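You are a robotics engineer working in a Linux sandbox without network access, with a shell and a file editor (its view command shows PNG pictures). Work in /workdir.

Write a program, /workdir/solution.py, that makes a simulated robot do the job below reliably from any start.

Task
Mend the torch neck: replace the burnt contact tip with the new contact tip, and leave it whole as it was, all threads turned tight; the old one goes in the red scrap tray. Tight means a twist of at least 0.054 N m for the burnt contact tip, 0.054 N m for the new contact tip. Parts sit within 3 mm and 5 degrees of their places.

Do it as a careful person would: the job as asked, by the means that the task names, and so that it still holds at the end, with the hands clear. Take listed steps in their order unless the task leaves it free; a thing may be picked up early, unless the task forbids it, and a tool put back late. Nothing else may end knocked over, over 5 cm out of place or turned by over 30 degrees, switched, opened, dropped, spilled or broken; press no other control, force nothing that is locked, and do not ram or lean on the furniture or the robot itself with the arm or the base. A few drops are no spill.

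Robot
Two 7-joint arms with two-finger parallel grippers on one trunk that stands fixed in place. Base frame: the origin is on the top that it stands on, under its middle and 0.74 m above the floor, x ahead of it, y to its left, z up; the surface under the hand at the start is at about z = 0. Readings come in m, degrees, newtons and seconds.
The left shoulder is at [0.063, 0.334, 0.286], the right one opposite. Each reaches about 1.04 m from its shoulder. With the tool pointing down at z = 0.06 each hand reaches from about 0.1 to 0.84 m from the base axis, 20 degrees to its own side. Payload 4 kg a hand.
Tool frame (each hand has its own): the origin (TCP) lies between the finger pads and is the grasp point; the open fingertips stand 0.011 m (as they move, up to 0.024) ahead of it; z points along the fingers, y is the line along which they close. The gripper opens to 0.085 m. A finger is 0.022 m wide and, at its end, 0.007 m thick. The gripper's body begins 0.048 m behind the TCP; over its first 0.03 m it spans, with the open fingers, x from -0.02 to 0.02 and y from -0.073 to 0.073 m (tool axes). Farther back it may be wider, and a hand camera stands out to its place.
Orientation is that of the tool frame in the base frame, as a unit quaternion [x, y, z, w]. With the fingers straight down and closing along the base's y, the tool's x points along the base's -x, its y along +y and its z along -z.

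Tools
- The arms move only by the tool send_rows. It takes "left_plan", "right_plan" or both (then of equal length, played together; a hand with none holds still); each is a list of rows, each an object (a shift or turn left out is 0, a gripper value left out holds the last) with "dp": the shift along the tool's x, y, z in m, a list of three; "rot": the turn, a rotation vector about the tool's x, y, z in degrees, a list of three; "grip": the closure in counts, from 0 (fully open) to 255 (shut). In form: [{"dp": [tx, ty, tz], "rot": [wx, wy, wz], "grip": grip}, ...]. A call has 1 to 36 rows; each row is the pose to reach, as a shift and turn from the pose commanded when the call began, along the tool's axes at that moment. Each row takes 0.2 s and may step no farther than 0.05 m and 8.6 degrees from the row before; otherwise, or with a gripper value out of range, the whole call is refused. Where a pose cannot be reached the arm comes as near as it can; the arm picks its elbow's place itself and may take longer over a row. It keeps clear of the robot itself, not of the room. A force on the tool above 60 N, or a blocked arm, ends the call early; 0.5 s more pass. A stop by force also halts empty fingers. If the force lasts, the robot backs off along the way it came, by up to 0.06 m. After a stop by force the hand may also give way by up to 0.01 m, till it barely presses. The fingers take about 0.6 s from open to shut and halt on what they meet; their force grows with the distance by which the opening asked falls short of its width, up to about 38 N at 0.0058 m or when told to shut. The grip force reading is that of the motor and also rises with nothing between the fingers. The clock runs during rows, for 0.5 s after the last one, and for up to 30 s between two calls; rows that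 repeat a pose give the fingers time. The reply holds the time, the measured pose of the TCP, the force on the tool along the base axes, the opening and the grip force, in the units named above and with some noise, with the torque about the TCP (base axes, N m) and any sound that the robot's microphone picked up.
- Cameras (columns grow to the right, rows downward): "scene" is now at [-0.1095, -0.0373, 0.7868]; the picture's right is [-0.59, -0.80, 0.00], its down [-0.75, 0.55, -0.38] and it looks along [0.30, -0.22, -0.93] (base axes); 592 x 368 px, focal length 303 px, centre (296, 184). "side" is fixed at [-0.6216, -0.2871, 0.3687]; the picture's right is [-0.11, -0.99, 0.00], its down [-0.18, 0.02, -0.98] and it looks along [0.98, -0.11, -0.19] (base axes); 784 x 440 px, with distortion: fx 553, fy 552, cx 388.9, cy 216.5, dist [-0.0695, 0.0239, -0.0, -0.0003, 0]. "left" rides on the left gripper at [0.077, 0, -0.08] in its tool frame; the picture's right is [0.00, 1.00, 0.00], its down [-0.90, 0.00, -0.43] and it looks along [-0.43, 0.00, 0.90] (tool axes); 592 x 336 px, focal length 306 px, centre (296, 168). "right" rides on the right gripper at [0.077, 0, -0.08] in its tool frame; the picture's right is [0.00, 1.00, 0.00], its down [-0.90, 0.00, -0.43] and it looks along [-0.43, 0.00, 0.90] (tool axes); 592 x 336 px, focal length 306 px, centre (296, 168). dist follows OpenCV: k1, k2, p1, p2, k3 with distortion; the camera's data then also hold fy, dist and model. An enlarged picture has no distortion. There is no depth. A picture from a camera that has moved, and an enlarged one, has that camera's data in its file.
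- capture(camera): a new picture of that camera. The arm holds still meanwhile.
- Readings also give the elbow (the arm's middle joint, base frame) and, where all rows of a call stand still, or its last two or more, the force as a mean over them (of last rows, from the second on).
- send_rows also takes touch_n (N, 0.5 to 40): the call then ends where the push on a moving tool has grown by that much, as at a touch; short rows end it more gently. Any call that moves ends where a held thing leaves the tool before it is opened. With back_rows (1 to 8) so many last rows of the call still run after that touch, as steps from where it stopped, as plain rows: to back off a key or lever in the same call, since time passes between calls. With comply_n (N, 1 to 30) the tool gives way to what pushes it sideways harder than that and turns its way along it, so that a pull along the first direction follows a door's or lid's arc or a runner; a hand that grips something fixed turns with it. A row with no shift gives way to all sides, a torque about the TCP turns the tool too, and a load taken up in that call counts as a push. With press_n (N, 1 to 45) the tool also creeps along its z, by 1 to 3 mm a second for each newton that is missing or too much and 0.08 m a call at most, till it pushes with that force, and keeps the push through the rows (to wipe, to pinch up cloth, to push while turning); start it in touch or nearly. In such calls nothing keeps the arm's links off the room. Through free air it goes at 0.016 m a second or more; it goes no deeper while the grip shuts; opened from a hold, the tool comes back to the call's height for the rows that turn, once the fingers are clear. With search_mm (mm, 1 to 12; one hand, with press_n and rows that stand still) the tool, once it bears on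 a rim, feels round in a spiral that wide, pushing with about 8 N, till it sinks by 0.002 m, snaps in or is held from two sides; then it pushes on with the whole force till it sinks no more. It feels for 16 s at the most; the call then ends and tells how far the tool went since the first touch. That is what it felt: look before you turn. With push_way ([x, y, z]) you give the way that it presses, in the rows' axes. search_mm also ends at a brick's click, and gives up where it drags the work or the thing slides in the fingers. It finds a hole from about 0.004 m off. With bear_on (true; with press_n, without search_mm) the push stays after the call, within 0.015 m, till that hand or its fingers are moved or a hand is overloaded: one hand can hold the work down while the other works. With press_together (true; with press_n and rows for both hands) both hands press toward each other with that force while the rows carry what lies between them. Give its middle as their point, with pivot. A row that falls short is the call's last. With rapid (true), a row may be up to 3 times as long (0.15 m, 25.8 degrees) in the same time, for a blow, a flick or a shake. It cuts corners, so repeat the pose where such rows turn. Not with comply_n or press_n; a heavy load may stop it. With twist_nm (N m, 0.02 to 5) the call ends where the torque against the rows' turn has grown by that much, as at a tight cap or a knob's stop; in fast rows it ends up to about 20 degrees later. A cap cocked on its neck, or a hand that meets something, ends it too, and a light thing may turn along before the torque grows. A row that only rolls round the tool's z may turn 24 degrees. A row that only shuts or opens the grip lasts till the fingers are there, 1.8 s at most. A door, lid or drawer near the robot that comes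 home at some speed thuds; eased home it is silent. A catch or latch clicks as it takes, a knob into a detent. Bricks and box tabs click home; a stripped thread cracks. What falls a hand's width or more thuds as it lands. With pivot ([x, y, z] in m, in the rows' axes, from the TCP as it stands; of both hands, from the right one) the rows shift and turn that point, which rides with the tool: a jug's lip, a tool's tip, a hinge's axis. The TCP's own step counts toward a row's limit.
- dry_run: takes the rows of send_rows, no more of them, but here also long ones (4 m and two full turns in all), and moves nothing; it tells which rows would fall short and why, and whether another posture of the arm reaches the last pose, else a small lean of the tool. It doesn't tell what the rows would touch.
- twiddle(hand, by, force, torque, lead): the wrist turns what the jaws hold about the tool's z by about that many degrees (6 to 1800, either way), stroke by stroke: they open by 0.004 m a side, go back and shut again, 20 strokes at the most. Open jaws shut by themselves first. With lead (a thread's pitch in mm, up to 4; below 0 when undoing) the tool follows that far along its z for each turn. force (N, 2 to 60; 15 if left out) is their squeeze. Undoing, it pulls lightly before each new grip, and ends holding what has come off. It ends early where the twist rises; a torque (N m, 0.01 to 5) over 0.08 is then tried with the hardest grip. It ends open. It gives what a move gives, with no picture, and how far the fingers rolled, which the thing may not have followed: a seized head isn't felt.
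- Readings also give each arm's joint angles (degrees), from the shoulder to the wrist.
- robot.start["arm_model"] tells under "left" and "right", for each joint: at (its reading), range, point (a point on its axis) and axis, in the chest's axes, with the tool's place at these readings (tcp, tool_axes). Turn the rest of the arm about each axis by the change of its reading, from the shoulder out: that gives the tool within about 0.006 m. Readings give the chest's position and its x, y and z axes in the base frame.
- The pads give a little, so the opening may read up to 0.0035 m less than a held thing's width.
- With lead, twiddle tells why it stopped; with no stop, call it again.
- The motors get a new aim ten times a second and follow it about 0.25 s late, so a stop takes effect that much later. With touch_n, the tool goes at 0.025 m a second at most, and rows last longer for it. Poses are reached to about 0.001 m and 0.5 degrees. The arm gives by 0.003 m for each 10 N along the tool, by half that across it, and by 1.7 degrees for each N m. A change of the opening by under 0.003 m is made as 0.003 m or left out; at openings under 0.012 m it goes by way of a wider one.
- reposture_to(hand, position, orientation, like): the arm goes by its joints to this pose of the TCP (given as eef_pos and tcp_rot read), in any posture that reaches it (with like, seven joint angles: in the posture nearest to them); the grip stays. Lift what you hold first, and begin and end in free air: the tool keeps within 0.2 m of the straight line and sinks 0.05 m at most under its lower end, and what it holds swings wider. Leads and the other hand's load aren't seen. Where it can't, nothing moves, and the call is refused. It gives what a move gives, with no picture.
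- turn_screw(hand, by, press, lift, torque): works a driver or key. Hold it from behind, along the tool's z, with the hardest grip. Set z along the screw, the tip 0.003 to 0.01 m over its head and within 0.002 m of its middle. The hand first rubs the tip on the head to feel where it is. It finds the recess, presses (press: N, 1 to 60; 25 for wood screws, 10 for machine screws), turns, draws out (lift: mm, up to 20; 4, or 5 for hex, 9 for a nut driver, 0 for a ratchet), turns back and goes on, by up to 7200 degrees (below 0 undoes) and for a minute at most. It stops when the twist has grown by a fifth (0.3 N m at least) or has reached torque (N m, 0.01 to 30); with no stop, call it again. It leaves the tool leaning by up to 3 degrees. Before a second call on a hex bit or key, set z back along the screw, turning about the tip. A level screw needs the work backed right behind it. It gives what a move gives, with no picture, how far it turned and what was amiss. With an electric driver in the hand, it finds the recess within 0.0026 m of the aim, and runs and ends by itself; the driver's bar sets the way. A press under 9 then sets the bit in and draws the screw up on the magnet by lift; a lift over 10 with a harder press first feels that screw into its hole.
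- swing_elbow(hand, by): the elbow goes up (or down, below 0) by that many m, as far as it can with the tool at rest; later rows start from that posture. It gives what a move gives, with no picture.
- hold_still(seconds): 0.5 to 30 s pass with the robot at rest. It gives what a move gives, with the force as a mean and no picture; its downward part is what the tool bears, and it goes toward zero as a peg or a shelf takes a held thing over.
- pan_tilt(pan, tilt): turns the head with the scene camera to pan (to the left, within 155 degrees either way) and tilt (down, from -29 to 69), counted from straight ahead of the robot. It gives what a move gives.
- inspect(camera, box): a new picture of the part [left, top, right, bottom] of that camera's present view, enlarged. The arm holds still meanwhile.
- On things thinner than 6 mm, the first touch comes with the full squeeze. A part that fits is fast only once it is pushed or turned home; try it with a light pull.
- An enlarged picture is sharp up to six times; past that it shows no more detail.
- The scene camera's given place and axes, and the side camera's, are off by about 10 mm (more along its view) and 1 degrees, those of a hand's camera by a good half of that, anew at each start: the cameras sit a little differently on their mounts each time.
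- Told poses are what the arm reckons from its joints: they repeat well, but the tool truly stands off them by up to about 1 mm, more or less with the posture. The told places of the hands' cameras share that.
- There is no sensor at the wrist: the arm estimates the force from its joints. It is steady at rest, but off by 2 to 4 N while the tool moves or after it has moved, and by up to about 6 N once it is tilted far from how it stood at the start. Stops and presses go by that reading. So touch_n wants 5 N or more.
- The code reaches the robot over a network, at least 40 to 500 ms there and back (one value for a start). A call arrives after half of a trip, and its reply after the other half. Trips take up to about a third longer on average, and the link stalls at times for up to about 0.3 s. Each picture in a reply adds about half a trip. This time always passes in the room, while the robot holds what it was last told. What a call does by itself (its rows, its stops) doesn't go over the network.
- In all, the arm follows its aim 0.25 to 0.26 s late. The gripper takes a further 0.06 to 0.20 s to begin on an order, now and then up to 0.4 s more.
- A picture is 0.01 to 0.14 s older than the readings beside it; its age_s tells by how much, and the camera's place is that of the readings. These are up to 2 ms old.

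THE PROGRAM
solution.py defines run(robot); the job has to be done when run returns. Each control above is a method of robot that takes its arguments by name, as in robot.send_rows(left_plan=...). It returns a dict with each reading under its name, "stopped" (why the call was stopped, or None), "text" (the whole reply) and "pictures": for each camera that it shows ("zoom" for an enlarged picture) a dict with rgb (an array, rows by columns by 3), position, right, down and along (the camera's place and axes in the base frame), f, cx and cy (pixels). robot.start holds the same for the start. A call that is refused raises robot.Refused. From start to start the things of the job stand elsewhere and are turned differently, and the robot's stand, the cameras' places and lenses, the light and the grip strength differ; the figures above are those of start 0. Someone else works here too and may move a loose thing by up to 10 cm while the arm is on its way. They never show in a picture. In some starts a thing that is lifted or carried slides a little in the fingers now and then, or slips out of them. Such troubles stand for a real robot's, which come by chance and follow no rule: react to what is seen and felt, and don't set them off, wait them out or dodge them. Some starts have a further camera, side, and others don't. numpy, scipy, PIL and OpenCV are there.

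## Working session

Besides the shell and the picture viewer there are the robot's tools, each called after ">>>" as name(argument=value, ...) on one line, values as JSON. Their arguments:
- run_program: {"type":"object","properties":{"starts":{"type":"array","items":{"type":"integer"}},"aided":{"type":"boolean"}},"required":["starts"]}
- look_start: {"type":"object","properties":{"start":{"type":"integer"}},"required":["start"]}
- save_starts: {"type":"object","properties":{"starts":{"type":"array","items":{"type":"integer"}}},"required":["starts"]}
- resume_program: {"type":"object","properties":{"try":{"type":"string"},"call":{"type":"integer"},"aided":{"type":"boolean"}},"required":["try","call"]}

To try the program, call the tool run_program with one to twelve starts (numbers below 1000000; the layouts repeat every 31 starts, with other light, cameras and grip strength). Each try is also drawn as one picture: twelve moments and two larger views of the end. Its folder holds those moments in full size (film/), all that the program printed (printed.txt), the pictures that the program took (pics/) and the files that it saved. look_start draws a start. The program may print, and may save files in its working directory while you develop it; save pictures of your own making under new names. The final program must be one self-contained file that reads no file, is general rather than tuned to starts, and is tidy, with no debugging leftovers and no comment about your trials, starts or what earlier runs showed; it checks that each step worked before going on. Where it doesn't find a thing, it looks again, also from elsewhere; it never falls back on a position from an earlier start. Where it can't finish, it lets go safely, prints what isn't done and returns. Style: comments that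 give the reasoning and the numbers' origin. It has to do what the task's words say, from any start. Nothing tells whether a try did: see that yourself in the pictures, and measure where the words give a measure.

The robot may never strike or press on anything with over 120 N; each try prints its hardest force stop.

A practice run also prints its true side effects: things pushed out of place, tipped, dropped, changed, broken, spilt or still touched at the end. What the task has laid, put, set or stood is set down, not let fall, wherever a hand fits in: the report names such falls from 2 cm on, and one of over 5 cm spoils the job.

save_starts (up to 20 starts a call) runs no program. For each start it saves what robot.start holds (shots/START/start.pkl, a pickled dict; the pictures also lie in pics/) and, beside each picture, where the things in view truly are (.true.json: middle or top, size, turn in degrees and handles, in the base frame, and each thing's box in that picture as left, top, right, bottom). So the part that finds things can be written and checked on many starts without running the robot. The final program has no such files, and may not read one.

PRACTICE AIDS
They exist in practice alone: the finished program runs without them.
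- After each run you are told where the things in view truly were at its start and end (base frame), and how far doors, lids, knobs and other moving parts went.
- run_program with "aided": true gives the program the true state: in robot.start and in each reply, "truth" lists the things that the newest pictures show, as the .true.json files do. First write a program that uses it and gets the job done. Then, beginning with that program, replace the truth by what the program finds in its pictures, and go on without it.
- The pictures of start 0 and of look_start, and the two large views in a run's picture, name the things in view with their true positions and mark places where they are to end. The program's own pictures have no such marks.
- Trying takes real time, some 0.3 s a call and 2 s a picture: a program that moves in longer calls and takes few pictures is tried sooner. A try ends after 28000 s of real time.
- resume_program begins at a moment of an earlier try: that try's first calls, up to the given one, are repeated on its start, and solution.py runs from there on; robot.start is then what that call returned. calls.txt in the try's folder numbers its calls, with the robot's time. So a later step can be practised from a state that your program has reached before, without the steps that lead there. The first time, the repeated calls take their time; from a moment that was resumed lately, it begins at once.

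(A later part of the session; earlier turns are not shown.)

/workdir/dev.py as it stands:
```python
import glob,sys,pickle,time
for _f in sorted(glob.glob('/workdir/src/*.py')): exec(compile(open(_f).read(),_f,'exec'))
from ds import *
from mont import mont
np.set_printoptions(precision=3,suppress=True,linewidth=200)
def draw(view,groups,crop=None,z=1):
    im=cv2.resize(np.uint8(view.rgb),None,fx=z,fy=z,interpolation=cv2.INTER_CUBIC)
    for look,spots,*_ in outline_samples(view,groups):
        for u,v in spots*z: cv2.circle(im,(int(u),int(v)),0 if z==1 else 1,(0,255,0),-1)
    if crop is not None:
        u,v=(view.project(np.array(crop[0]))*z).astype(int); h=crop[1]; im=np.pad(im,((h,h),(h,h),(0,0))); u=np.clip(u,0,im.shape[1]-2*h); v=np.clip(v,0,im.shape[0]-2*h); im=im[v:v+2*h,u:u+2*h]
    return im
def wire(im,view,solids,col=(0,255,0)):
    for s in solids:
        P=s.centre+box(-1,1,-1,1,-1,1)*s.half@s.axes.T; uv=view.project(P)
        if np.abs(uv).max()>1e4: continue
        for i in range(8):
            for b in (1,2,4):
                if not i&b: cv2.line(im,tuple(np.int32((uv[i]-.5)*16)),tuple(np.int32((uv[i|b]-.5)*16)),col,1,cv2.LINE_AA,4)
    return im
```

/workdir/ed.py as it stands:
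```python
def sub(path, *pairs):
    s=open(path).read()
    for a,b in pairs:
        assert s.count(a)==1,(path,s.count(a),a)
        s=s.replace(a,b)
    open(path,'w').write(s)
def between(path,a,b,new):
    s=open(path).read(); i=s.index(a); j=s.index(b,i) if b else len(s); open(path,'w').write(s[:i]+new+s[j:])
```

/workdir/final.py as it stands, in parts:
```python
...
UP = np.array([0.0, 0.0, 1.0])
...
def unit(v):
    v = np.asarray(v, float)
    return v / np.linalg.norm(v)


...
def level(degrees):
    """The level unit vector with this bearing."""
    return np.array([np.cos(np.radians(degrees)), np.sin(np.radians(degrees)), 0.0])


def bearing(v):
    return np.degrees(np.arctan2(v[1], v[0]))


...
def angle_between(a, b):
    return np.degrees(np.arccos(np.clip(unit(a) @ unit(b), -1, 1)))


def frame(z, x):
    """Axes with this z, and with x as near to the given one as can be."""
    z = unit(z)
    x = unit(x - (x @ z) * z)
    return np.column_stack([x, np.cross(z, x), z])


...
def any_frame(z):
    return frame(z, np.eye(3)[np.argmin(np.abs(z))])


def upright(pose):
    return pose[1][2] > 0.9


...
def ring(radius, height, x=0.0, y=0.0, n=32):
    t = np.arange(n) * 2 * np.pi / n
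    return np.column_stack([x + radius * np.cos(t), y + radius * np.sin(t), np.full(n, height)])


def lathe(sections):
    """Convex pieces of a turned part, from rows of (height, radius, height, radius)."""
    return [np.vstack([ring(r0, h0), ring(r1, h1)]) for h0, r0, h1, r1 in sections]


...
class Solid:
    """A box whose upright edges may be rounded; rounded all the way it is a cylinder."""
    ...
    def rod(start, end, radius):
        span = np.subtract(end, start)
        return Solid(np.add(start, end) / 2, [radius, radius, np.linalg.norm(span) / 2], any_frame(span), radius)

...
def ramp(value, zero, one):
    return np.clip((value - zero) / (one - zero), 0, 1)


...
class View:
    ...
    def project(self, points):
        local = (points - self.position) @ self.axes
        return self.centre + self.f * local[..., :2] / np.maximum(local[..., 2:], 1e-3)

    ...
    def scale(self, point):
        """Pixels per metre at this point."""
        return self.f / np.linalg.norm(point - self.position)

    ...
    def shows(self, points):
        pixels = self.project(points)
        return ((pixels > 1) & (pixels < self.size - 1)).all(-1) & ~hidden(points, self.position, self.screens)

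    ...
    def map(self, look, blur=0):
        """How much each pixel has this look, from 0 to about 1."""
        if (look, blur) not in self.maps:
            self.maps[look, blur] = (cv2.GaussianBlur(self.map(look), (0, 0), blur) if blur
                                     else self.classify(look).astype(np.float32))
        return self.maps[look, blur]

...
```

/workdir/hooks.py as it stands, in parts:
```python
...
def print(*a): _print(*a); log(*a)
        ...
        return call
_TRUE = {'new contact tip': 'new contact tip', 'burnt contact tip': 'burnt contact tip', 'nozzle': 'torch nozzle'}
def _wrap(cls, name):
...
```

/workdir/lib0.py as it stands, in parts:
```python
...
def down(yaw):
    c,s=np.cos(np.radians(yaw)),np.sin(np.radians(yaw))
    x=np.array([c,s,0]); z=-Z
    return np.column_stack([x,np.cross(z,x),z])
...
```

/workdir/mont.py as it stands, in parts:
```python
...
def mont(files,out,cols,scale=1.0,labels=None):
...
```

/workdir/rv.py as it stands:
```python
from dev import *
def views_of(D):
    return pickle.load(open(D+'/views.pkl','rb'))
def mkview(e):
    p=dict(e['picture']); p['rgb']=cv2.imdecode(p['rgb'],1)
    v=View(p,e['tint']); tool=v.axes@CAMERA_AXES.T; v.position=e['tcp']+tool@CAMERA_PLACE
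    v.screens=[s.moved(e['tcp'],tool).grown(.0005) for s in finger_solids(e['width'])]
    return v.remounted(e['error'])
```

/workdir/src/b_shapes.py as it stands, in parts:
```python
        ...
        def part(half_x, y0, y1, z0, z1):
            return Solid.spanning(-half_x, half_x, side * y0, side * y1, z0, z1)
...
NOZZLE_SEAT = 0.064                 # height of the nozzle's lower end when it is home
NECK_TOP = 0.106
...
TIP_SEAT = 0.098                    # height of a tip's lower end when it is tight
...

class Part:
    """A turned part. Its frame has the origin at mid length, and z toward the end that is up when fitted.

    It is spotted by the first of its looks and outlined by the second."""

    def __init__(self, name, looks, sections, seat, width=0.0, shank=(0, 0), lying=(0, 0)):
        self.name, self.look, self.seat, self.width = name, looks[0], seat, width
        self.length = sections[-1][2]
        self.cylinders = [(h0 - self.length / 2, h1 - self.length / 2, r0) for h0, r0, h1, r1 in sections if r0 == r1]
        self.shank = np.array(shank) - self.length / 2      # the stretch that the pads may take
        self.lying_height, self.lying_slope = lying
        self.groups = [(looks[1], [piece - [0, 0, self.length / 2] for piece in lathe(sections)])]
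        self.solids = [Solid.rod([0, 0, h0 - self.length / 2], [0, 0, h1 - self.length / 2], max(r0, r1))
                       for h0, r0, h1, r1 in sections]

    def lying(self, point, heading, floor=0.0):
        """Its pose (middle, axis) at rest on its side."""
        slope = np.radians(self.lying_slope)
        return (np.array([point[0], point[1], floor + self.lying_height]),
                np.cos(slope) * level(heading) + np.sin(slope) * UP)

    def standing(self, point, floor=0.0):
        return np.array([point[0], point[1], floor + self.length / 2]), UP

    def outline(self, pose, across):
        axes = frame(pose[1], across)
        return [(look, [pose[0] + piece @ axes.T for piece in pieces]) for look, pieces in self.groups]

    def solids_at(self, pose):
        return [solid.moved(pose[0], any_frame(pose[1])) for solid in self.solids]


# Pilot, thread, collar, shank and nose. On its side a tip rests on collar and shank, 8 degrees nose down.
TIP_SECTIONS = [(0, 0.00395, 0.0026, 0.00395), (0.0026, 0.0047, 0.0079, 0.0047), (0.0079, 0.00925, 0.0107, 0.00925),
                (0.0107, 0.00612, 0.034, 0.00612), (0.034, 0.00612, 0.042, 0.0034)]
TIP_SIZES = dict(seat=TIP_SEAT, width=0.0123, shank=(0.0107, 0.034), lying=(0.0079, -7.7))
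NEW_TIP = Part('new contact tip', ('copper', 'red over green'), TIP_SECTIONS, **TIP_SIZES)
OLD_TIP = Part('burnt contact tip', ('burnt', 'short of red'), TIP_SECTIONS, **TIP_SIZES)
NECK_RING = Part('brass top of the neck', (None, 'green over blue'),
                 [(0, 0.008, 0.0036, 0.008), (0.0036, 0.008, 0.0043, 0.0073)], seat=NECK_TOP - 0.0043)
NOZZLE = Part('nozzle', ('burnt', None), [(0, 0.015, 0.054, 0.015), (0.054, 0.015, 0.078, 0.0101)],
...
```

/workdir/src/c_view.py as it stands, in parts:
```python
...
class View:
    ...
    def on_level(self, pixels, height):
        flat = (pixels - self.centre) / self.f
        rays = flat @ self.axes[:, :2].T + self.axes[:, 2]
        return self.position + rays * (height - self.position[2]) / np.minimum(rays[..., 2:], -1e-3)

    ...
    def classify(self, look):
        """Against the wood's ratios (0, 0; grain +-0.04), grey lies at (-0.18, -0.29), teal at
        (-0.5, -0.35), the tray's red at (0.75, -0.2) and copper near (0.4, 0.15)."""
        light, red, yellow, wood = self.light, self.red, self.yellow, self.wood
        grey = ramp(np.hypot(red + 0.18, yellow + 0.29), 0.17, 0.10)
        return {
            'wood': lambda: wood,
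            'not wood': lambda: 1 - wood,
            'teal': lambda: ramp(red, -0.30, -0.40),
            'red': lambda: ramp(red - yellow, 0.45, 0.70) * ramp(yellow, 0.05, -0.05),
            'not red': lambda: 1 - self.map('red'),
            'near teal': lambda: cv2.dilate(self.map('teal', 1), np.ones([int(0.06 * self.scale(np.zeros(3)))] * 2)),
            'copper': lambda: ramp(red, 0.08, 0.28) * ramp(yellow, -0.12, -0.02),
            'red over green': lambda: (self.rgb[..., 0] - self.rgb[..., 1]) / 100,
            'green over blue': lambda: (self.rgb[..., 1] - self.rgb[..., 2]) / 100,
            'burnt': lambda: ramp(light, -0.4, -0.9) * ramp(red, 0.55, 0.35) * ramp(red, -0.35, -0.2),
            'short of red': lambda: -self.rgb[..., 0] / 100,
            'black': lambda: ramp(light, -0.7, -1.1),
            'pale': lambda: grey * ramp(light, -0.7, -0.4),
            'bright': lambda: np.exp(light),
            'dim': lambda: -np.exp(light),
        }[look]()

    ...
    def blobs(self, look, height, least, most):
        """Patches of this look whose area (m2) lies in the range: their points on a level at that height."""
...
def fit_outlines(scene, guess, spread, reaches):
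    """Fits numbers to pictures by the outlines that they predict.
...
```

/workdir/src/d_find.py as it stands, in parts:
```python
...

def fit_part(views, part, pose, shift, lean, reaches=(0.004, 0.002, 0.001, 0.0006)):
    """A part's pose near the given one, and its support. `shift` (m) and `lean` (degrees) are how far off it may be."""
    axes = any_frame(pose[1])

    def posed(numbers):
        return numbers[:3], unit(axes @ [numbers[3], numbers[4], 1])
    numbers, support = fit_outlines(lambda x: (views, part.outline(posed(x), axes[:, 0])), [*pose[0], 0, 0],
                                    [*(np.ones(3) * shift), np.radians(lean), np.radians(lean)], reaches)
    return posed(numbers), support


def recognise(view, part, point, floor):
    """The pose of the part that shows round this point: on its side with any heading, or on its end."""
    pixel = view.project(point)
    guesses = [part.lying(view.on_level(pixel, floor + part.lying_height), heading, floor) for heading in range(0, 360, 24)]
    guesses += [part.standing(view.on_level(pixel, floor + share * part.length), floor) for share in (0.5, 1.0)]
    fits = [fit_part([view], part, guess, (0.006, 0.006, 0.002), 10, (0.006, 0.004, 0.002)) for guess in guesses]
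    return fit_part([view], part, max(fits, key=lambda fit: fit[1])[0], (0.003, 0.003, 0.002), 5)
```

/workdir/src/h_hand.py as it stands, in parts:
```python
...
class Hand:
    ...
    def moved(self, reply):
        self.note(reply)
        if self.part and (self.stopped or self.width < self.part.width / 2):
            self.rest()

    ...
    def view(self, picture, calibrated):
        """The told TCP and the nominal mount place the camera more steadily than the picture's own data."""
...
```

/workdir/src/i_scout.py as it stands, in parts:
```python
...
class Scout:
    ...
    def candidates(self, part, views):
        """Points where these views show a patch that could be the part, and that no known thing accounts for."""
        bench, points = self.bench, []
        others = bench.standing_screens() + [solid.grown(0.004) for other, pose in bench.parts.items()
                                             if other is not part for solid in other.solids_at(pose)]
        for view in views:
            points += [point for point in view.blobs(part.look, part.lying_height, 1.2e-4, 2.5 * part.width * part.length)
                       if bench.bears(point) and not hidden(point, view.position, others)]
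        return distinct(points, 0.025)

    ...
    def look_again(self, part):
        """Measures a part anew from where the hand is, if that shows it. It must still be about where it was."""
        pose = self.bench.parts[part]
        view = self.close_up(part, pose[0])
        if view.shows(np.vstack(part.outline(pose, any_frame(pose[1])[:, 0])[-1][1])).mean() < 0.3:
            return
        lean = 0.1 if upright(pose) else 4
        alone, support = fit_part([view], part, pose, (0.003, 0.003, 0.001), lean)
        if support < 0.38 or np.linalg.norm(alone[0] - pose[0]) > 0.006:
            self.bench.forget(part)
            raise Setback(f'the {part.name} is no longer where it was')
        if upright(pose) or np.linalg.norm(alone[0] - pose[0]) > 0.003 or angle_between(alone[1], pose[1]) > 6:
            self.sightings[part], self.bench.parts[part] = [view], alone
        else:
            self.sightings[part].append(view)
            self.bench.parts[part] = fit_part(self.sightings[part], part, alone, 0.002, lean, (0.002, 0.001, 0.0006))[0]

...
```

```bash
cd /workdir && python3 - <<'E'
from rv import *
V=views_of('runs/029_start72'); V=[e for e in V if e['n']>195]
T=np.array([.106,-.225,.015]); ims=[];names=[]
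for e in V:
    v=mkview(e)
    if v.shows(T[None])[0]:
        uv=v.project(T); im=np.uint8(v.rgb).copy(); cv2.circle(im,tuple(np.int32(uv)),2,(0,255,0),-1); ims.append(im); names.append(str(e['n']))
print(len(ims)); mont(ims[:12],'v/a.png',3,1,names[:12])
E
```

```text
25
```

View /workdir/v/a.png

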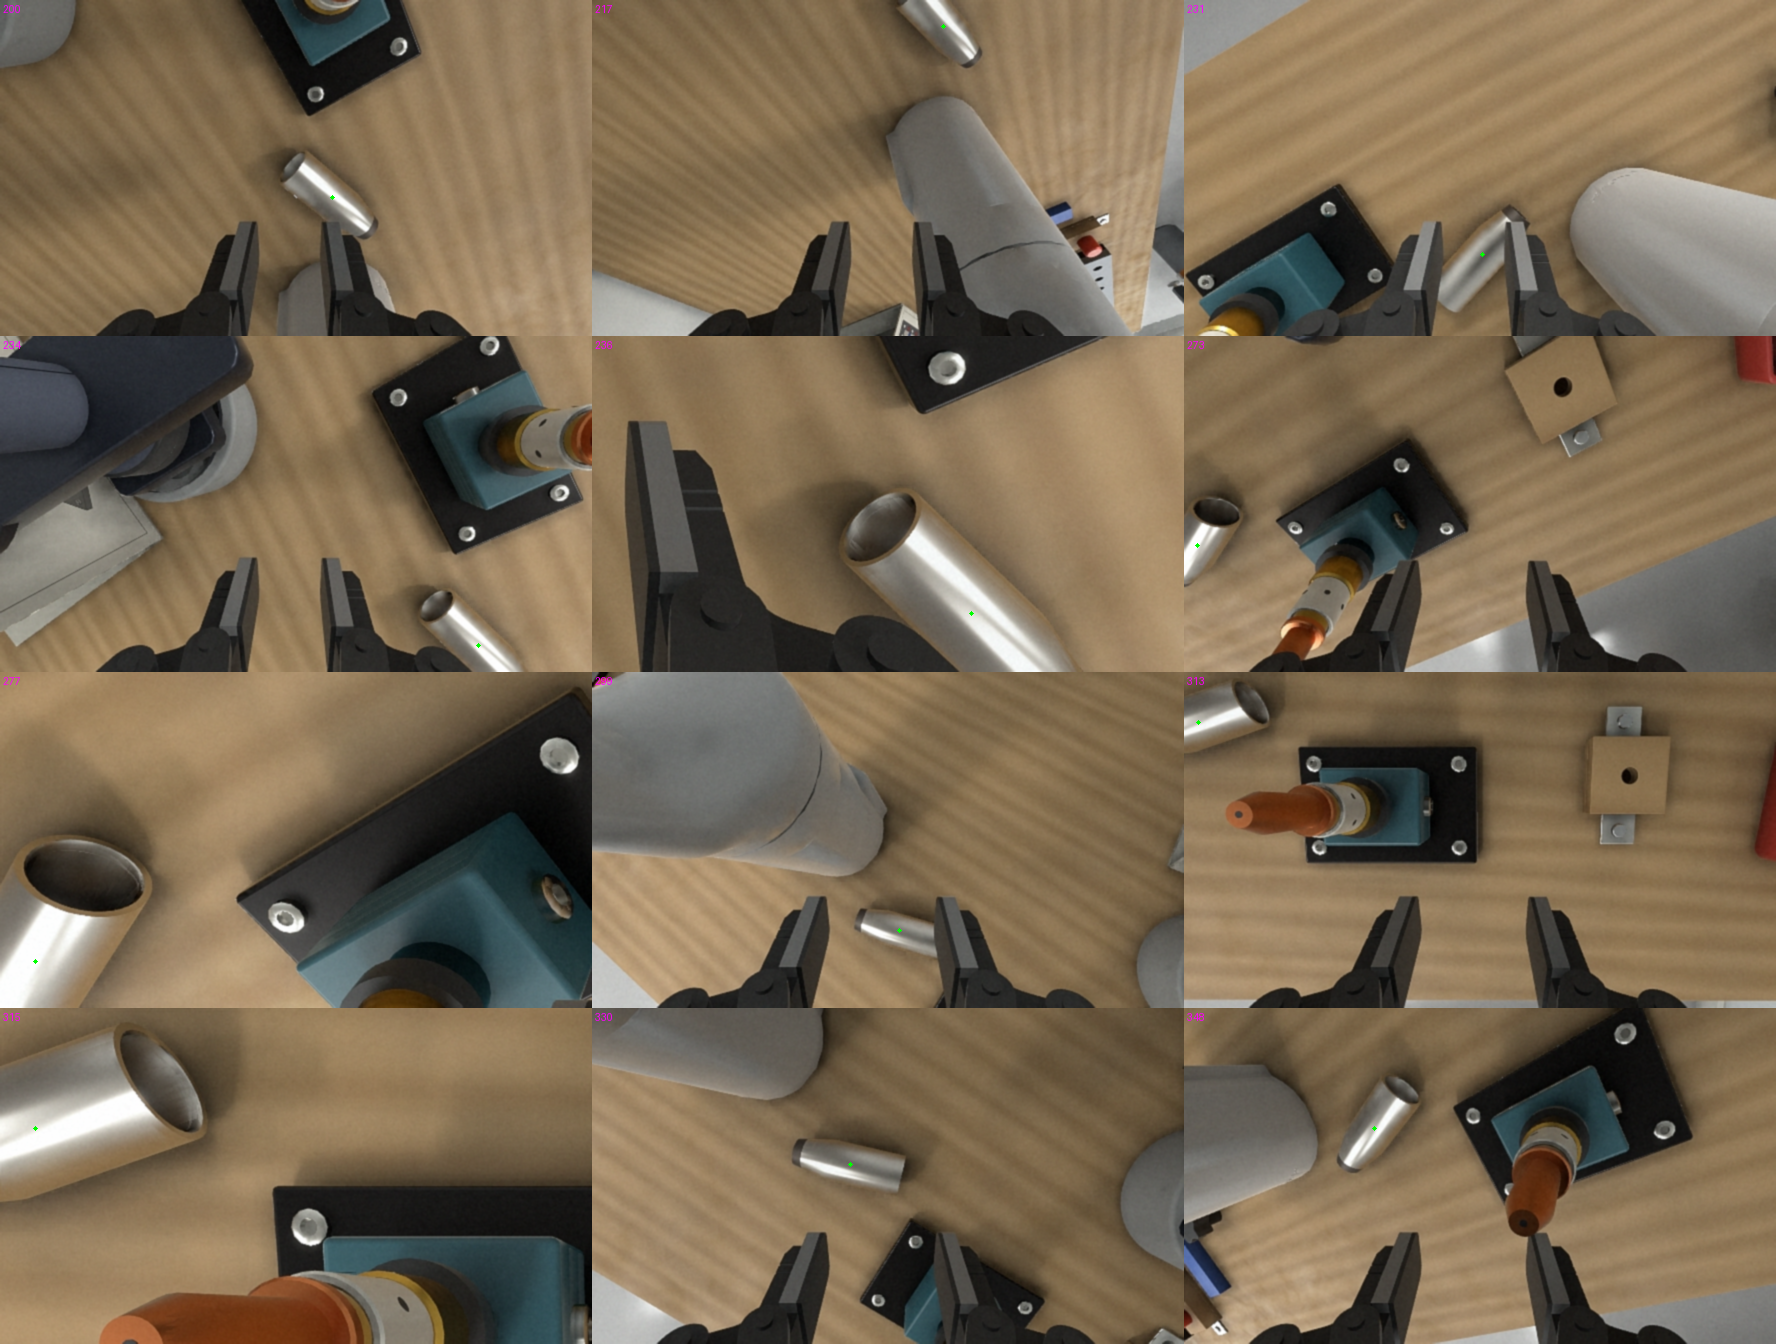

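```bash
cd /workdir && python3 - <<'E'
from rv import *
import glob
ims=[]
def tile(v,T,r=.075):
    uv=v.project(T); h=int(r*v.scale(T)); out=[]
    for m in (np.uint8(v.rgb),np.uint8(np.repeat(255*v.map('pale')[...,None],3,2)),np.uint8(np.repeat(255*ramp(v.yellow,0,-.3)[...,None],3,2))):
        p=np.pad(m,((h,h),(h,h),(0,0))); u,w=np.int32(uv); out.append(cv2.resize(p[w:w+2*h,u:u+2*h],(150,150)))
    return np.vstack(out)
for D in sorted(glob.glob('runs/02[89]_*')):
    V=views_of(D); k=0
    for e in V:
        t=e['truth'].get('torch nozzle')
        if not t or t['centre'][2]>.05: continue
        T=np.array(t['centre']); v=mkview(e)
        if v.f<400 and v.shows(T+ring(.02,.02)).all() and np.linalg.norm(v.position-T)>.15 and k<(2 if '72' not in D else 12): ims.append(tile(v,T)); k+=1
print(len(ims)); mont(ims[-36:],'v/a.png',12,1)
E
```

```text
16
```

View /workdir/v/a.png

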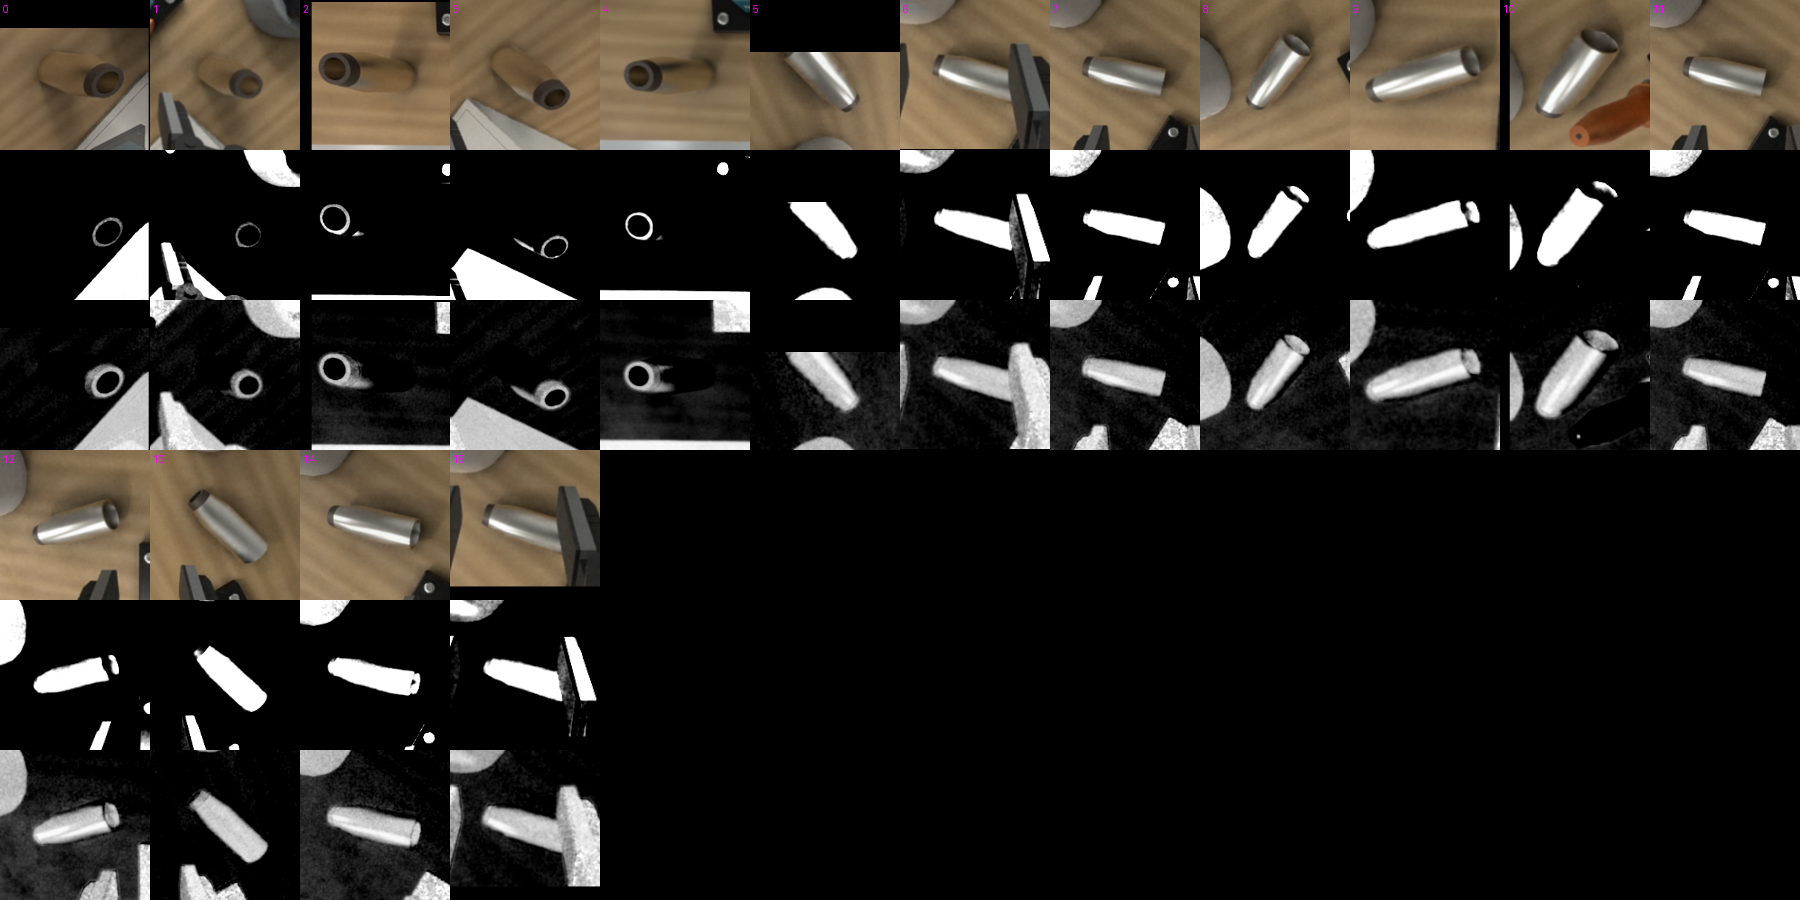

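```bash
cd /workdir && export OMP_NUM_THREADS=1 OPENBLAS_NUM_THREADS=1 && python3 - <<'E'
from ed import *
between('src/b_shapes.py','class Part:',None,'''class Part:
    """A turned part. Its frame has the origin at mid length, and z toward the end that is up when fitted.

    `marks` names the patches that give it away, each with its place along the axis. `edge` is the look
    that falls off at its outline."""

    def __init__(self, name, sections, seat, edge, marks=None, width=0.0, shank=(0, 0), lying=(0, 0)):
        self.name, self.seat, self.marks, self.width = name, seat, marks, width
        self.length = sections[-1][2]
        sections = np.array(sections) - np.array([1, 0, 1, 0]) * self.length / 2
        self.cylinders = [(h0, h1, r0) for h0, r0, h1, r1 in sections if r0 == r1]
        self.shank = np.array(shank) - self.length / 2      # the stretch that the pads may take
        self.lying_height, self.lying_slope = lying
        self.pieces, self.edge = lathe(sections), edge
        self.solids = [Solid.rod([0, 0, h0], [0, 0, h1], max(r0, r1)) for h0, r0, h1, r1 in sections]

    def lying(self, point, heading, floor=0.0):
        """Its pose (middle, axis) at rest on its side."""
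        slope = np.radians(self.lying_slope)
        return (np.array([point[0], point[1], floor + self.lying_height]),
                np.cos(slope) * level(heading) + np.sin(slope) * UP)

    def standing(self, point, floor=0.0):
        return np.array([point[0], point[1], floor + self.length / 2]), UP

    def groups(self, pose):
        """What shows of it in about this pose, in its own frame."""
        return [(self.edge, self.pieces)]

    def solids_at(self, pose):
        return [solid.moved(pose[0], any_frame(pose[1])) for solid in self.solids]


class Nozzle(Part):
    """It is a mirror with a sooty mouth. Standing, it mirrors the bench and only the mouth shows. Lying, it
    mirrors the grey room wherever its skin faces up by 45 degrees, which is over 0.71 of its width."""

    def groups(self, pose):
        mouth = [('dim', [NOZZLE_MOUTH])]
        return mouth if upright(pose) else [(self.edge, [piece * [0.71, 0.71, 1] for piece in self.pieces])] + mouth


# Pilot, thread, collar, shank and nose. On its side a tip rests on collar and shank, 8 degrees nose down.
TIP_SECTIONS = [(0, 0.00395, 0.0026, 0.00395), (0.0026, 0.0047, 0.0079, 0.0047), (0.0079, 0.00925, 0.0107, 0.00925),
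                (0.0107, 0.00612, 0.034, 0.00612), (0.034, 0.00612, 0.042, 0.0034)]
TIP_SIZES = dict(width=0.0123, shank=(0.0107, 0.034), lying=(0.0079, -7.7))
NEW_TIP = Part('new contact tip', TIP_SECTIONS, TIP_SEAT, 'red over green', {'copper': 0}, **TIP_SIZES)
OLD_TIP = Part('burnt contact tip', TIP_SECTIONS, TIP_SEAT, 'short of red', {'burnt': 0}, **TIP_SIZES)
NECK_RING = Part('brass top of the neck', [(0, 0.008, 0.0036, 0.008), (0.0036, 0.008, 0.0043, 0.0073)],
                 NECK_TOP - 0.0043, 'green over blue')
NOZZLE = Nozzle('nozzle', [(0, 0.015, 0.054, 0.015), (0.054, 0.015, 0.078, 0.0101)], NOZZLE_SEAT, 'colourless',
                {'pale': -0.003, 'burnt': 0.036}, width=0.030, shank=(0.018, 0.054), lying=(0.015, 0.0))
NOZZLE_MOUTH = np.vstack([ring(0.0101, 0.039), ring(0.0113, 0.033)])
''')
sub('src/c_view.py',("""            'bright': lambda""","""            'colourless': lambda: ramp(yellow, 0.0, -0.3),
            'bright': lambda"""))
between('src/d_find.py','def fit_part(',None,'''def fit_part(views, part, pose, shift, lean, reaches=(0.004, 0.002, 0.001, 0.0006)):
    """A part's pose near the given one, and its support. `shift` (m) and `lean` (degrees) are how far off it may be."""
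    axes, groups = any_frame(pose[1]), part.groups(pose)

    def posed(numbers):
        return numbers[:3], unit(axes @ [numbers[3], numbers[4], 1])

    def scene(numbers):
        middle, axis = posed(numbers)
        turned = frame(axis, axes[:, 0]).T
        return views, [(look, [middle + piece @ turned for piece in pieces]) for look, pieces in groups]
    numbers, support = fit_outlines(scene, [*pose[0], 0, 0], [*(np.ones(3) * shift), *np.radians([lean, lean])], reaches)
    return posed(numbers), support


def recognise(view, part, point, floor):
    """The pose of the part that has a mark in line with this point: on its side with any heading, or on its end."""
    poses = [part.lying((0, 0), heading, floor) for heading in range(0, 360, 20)] + [part.standing((0, 0), floor)]
    fits = []
    for (middle, axis), along in itertools.product(poses, part.marks.values()):
        mark = middle + along * axis
        guess = (middle + view.on_level(view.project(point), mark[2]) - mark, axis)
        fits.append(fit_part([view], part, guess, (0.006, 0.006, 0.002), 10, (0.006, 0.004, 0.002)))
    return fit_part([view], part, max(fits, key=lambda fit: fit[1])[0], (0.003, 0.003, 0.002), 5)
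''')
sub('src/i_scout.py',('''        for view in views:
            points += [point for point in view.blobs(part.look, part.lying_height, 1.2e-4, 2.5 * part.width * part.length)
''','''        for view, look in itertools.product(views, part.marks):
            points += [point for point in view.blobs(look, part.lying_height, 1.2e-4, 2.5 * part.width * part.length)
'''),
("if view.shows(np.vstack(part.outline(pose, any_frame(pose[1])[:, 0])[-1][1])).mean() < 0.3:",
 "if view.shows(pose[0] + np.vstack(part.groups(pose)[0][1]) @ any_frame(pose[1]).T).mean() < 0.3:"))
E
cat > t25.py <<'E'
from rv import *
import glob
ims=[]
for D in sorted(glob.glob('runs/02[89]_*')):
    V=views_of(D); k=0
    for e in V:
        t=e['truth'].get('torch nozzle')
        if not t or t['centre'][2]>.05: continue
        T=np.array(t['centre']); v=mkview(e)
        if t['tilt']>45: T=np.array([.106,-.225,.015])
        if not v.shows(T+ring(.02,.0)).any(): continue
        if v.f>400 and t['tilt']<45: continue
        pts=[p for look in NOZZLE.marks for p in v.blobs(look,.015,1.2e-4,2.5*.03*.078) if np.linalg.norm(v.project(p)-v.project(T))<.06*v.scale(T)]
        out=[]
        for p in pts:
            t0=time.time(); pose,sup=recognise(v,NOZZLE,p,0); out.append(f'{((pose[0]-T)*1e3).round(1)} tilt {angle_between(pose[1],UP):.0f} to {bearing(pose[1]):.0f} sup {sup:.2f} {time.time()-t0:.1f}s')
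        print(D[-2:],e['n'],t['tilt'],round(v.f),round(np.linalg.norm(v.position-T),2),round(v.shows(T+ring(.04,0)).mean(),1),*out,sep=' | ')
E
python3 t25.py
```

```text
45 | 89 | 0 | 306 | 0.11 | 0.4 | [  7.5  -5.3 -23.8] tilt 86 to -136 sup 0.23 0.3s
45 | 101 | 0 | 306 | 0.2 | 0.5 | [ 20.5  13.6 -23.8] tilt 87 to 1 sup 0.16 0.2s | [-20.8 -26.  -23.7] tilt 89 to -55 sup 0.32 0.2s | [-3.  -0.6  0.1] tilt 2 to 30 sup 0.60 0.2s
53 | 106 | 0 | 306 | 0.28 | 0.5 | [-17.8 -48.3 -24.1] tilt 84 to 59 sup 0.17 0.2s
62 | 132 | 0 | 306 | 0.2 | 0.4 | [-15.2 -11.7 -23.9] tilt 91 to 17 sup 0.19 0.2s
62 | 156 | 0 | 306 | 0.17 | 0.5 | [ 1.2 -1.6 -0.3] tilt 3 to 122 sup 0.77 0.2s
63 | 100 | 0 | 306 | 0.22 | 0.5 | [-1.3  0.4 -0.5] tilt 2 to 7 sup 0.67 0.2s | [ 20.8  33.6 -23.7] tilt 91 to -179 sup 0.19 0.2s
63 | 118 | 0 | 306 | 0.16 | 0.6 | [-59.9  38.4 -23.7] tilt 91 to 3 sup 0.13 0.2s | [-20.3  53.5 -23.8] tilt 90 to -113 sup 0.09 0.2s | [-32.4  42.4 -23.9] tilt 81 to -7 sup 0.27 0.2s
63 | 126 | 0 | 306 | 0.21 | 0.7 | [-35.3  18.3 -22.9] tilt 88 to -126 sup 0.28 0.2s | [-1.2  1.6 -0. ] tilt 3 to -53 sup 0.83 0.2s
64 | 122 | 0 | 306 | 0.17 | 0.7 | [ 30.6  87.3 -23.4] tilt 84 to -99 sup 0.27 0.2s
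64 | 129 | 0 | 306 | 0.21 | 0.8 | [-2.8 -8.7 -0.9] tilt 12 to 75 sup 0.51 0.2s | [-0.5  0.2 -0.4] tilt 3 to -102 sup 0.86 0.2s
65 | 103 | 0 | 306 | 0.21 | 1.0 | [ 0.9 -1.7  0.4] tilt 2 to 130 sup 0.78 0.2s | [ 0.   2.5 -1. ] tilt 3 to -83 sup 0.81 0.2s
65 | 133 | 0 | 306 | 0.24 | 0.4
66 | 121 | 0 | 306 | 0.17 | 0.6
66 | 129 | 0 | 306 | 0.21 | 1.0 | [-1.7 -2.4 -0.2] tilt 3 to 82 sup 0.95 0.2s | [-1.2  7.1  0.1] tilt 10 to -91 sup 0.50 0.2s | [-1.5 -2.5 -0.2] tilt 4 to 87 sup 0.95 0.2s
67 | 100 | 0 | 306 | 0.22 | 0.4
67 | 122 | 0 | 306 | 0.19 | 0.7 | [ 51.4  33.2 -23.4] tilt 92 to 58 sup 0.14 0.2s | [-1.7  0.3 -0.2] tilt 2 to -30 sup 0.63 0.2s | [ 63.   10.1 -24.1] tilt 95 to 18 sup 0.19 0.2s | [-0.3 -2.6  0.7] tilt 2 to 130 sup 0.50 0.2s | [-0.4  1.3 -0.8] tilt 1 to -72 sup 0.63 0.2s
67 | 129 | 0 | 306 | 0.22 | 1.0 | [ 0.6  1.3 -0.7] tilt 2 to -126 sup 0.83 0.2s | [-1.2 -1.6  1.2] tilt 0 to 153 sup 0.69 0.2s | [ 0.9  1.7 -1. ] tilt 3 to -126 sup 0.81 0.2s
68 | 116 | 0 | 306 | 0.19 | 0.7 | [ 26.4 -41.8 -23.8] tilt 89 to -97 sup 0.12 0.2s | [-10.5  28.5   0.4] tilt 8 to 32 sup 0.19 0.2s
68 | 124 | 0 | 306 | 0.22 | 1.0 | [ 0.1 -2.1 -0.9] tilt 3 to 82 sup 0.89 0.2s | [-1.1 15.2 -0.5] tilt 2 to 158 sup 0.13 0.2s | [ 0.1 -2.1 -0.9] tilt 3 to 82 sup 0.89 0.2s
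69 | 101 | 0 | 306 | 0.28 | 0.3
69 | 124 | 0 | 306 | 0.25 | 0.5
71 | 117 | 0 | 306 | 0.15 | 0.3
71 | 125 | 0 | 306 | 0.19 | 0.6 | [ 1.1  2.8 -0.3] tilt 3 to -101 sup 0.69 0.2s | [ 1.   3.3 -0.4] tilt 3 to -99 sup 0.67 0.2s | [ 2.7 -7.7 -0.1] tilt 8 to 111 sup 0.22 0.2s
72 | 119 | 0 | 306 | 0.29 | 0.7 | [-0.6 -2.  -0. ] tilt 2 to 74 sup 0.37 0.2s | [-90.1 -28.  -23.5] tilt 88 to -160 sup 0.22 0.2s
72 | 200 | 90 | 306 | 0.23 | 0.9 | [ 0.1  0.7 -0.1] tilt 86 to -71 sup 0.38 0.2s
72 | 217 | 90 | 306 | 0.27 | 0.7 | [-2.8  2.2  1.1] tilt 98 to 110 sup 0.22 0.2s
72 | 231 | 90 | 306 | 0.22 | 0.5 | [-7.   6.8  0.1] tilt 93 to -74 sup 0.28 0.2s
72 | 234 | 90 | 306 | 0.25 | 0.5 | [-4.6  8.3 -0.5] tilt 80 to 103 sup 0.25 0.2s | [0.5 1.  0.7] tilt 84 to -70 sup 0.34 0.2s | [-0.8 -3.5  0.6] tilt 91 to 98 sup 0.18 0.2s
72 | 236 | 90 | 672 | 0.25 | 0.5 | [1.6 2.7 0.5] tilt 95 to -71 sup 0.28 0.3s | [-2.  -5.1 -0.6] tilt 105 to 107 sup 0.33 0.3s
72 | 241 | 90 | 306 | 0.24 | 0.7 | [ 42.8 -29.1  -0. ] tilt 91 to -178 sup 0.23 0.2s | [-3.  28.5 -0. ] tilt 90 to 16 sup 0.19 0.2s | [-3.  -0.   0.7] tilt 90 to 118 sup 0.28 0.2s
72 | 243 | 90 | 649 | 0.24 | 0.7 | [ -5.6 -21.9  23.8] tilt 5 to 133 sup 0.33 0.3s | [-20.9  32.3  24. ] tilt 0 to 53 sup 0.40 0.3s | [ 7.1 29.5 -0.2] tilt 93 to -171 sup 0.24 0.3s
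72 | 245 | 90 | 722 | 0.24 | 0.7 | [  9.6 -22.7  -0.2] tilt 96 to 112 sup 0.30 0.3s | [-20.8  32.3  24.1] tilt 0 to 121 sup 0.33 0.3s | [-21.5  21.6  -0. ] tilt 83 to 22 sup 0.19 0.3s
72 | 273 | 90 | 306 | 0.31 | 0.6 | [ 0.9 -1.1 -0.1] tilt 94 to 109 sup 0.30 0.2s | [ -9.5 105.1  25.1] tilt 3 to -175 sup 0.26 0.2s | [-3.4 -3.9  0.2] tilt 95 to 104 sup 0.29 0.2s
72 | 277 | 90 | 788 | 0.31 | 0.3 | [0.3 1.2 0.3] tilt 88 to -73 sup 0.38 0.3s | [-12.   -5.1   0.7] tilt 96 to 91 sup 0.26 0.3s
72 | 299 | 90 | 306 | 0.29 | 0.8 | [ 2.6 -0.7  0.6] tilt 80 to -75 sup 0.30 0.2s
72 | 313 | 90 | 306 | 0.28 | 0.4 | [-4.4 12.6  0. ] tilt 99 to 108 sup 0.20 0.2s | [ 4.7 85.4 23. ] tilt 8 to -112 sup 0.26 0.2s
72 | 315 | 90 | 729 | 0.28 | 0.4 | [-5.3 11.2 -0.2] tilt 92 to -67 sup 0.16 0.3s | [ 6.8 84.6 24. ] tilt 7 to -151 sup 0.19 0.3s
72 | 330 | 90 | 306 | 0.22 | 1.0 | [0.5 6.  1. ] tilt 91 to 105 sup 0.26 0.2s
72 | 348 | 90 | 306 | 0.24 | 1.0 | [-0.7  3.5  1. ] tilt 92 to 107 sup 0.19 0.2s | [0.2 0.5 0.1] tilt 87 to -72 sup 0.35 0.2s
72 | 350 | 90 | 843 | 0.24 | 0.3 | [-6.5  5.7  0.3] tilt 91 to -74 sup 0.37 0.3s
72 | 358 | 90 | 306 | 0.33 | 1.0 | [ 2.1 -2.8 -0.2] tilt 85 to 102 sup 0.25 0.2s | [-3.9  3.6  0. ] tilt 88 to 108 sup 0.15 0.2s
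72 | 369 | 90 | 306 | 0.3 | 1.0 | [-0.3 -1.5 -0.4] tilt 90 to 106 sup 0.24 0.3s | [-2.4  2.2 -0.3] tilt 90 to 106 sup 0.21 0.2s
72 | 373 | 90 | 791 | 0.3 | 0.7 | [-0.4 -1.6  0.3] tilt 98 to 110 sup 0.33 0.3s | [ 7.  23.6 23.8] tilt 15 to -135 sup 0.33 0.3s
72 | 388 | 90 | 306 | 0.22 | 1.0 | [-3.3  5.1  1.7] tilt 89 to 112 sup 0.26 0.2s
72 | 406 | 90 | 306 | 0.24 | 1.0 | [-2.4  2.7  1.6] tilt 92 to 108 sup 0.21 0.2s
72 | 433 | 90 | 306 | 0.33 | 0.5 | [ 37.3 -21.4   0.1] tilt 85 to -167 sup 0.17 0.2s
72 | 440 | 90 | 306 | 0.23 | 1.0 | [ 2.  -0.4  4.3] tilt 90 to -73 sup 0.42 0.2s | [ 2.1 -0.5  4.7] tilt 90 to -73 sup 0.42 0.2s
72 | 442 | 90 | 616 | 0.23 | 0.8 | [-0.8 -1.2  4.7] tilt 91 to -70 sup 0.36 0.3s
72 | 444 | 90 | 709 | 0.23 | 0.4 | [-6.7 29.5 -0.1] tilt 91 to -71 sup 0.33 0.3s
72 | 450 | 90 | 522 | 0.2 | 0.4 | [2.1 1.8 0.1] tilt 90 to 106 sup 0.24 0.3s
72 | 457 | 90 | 306 | 0.19 | 0.6 | [2.2 0.2 2.6] tilt 76 to -74 sup 0.27 0.3s
72 | 479 | 90 | 306 | 0.23 | 1.0 | [-1.2  0.6  2.6] tilt 90 to -71 sup 0.37 0.3s
72 | 491 | 90 | 306 | 0.26 | 0.7 | [-2.5 -0.5  0.5] tilt 91 to -69 sup 0.32 0.3s | [ 0.9 -0.1 -0.2] tilt 88 to -73 sup 0.36 0.3s
72 | 493 | 90 | 690 | 0.26 | 0.6 | [ 1.1  0.1 -0.3] tilt 95 to 107 sup 0.31 0.3s
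72 | 498 | 90 | 306 | 0.27 | 0.8 | [ 2.9 -0.5  1.2] tilt 80 to -75 sup 0.41 0.2s
```

```bash
cd /workdir && export OMP_NUM_THREADS=1 OPENBLAS_NUM_THREADS=1 && python3 - <<'E'
from rv import *
V=views_of('runs/029_start72'); T=np.array([.106,-.225,.015]); ims=[]
for e in V:
    if e['n'] in (236,330,348,442,373,493,479,440):
        v=mkview(e); pose=(T,level(-72)); G=[(l,[T+p@any_frame(pose[1]).T for p in ps]) for l,ps in NOZZLE.groups(pose)]
        z=3 if v.f<400 else 1.4
        ims.append(draw(v,G,(T,200),z)); w=copy.copy(v); w.rgb=np.repeat(255*ramp(v.yellow,0.1,-.4)[...,None],3,2); ims.append(draw(w,G,(T,200),z))
mont(ims,'v/a.png',4,1)
E
```

```text
(no output)
```

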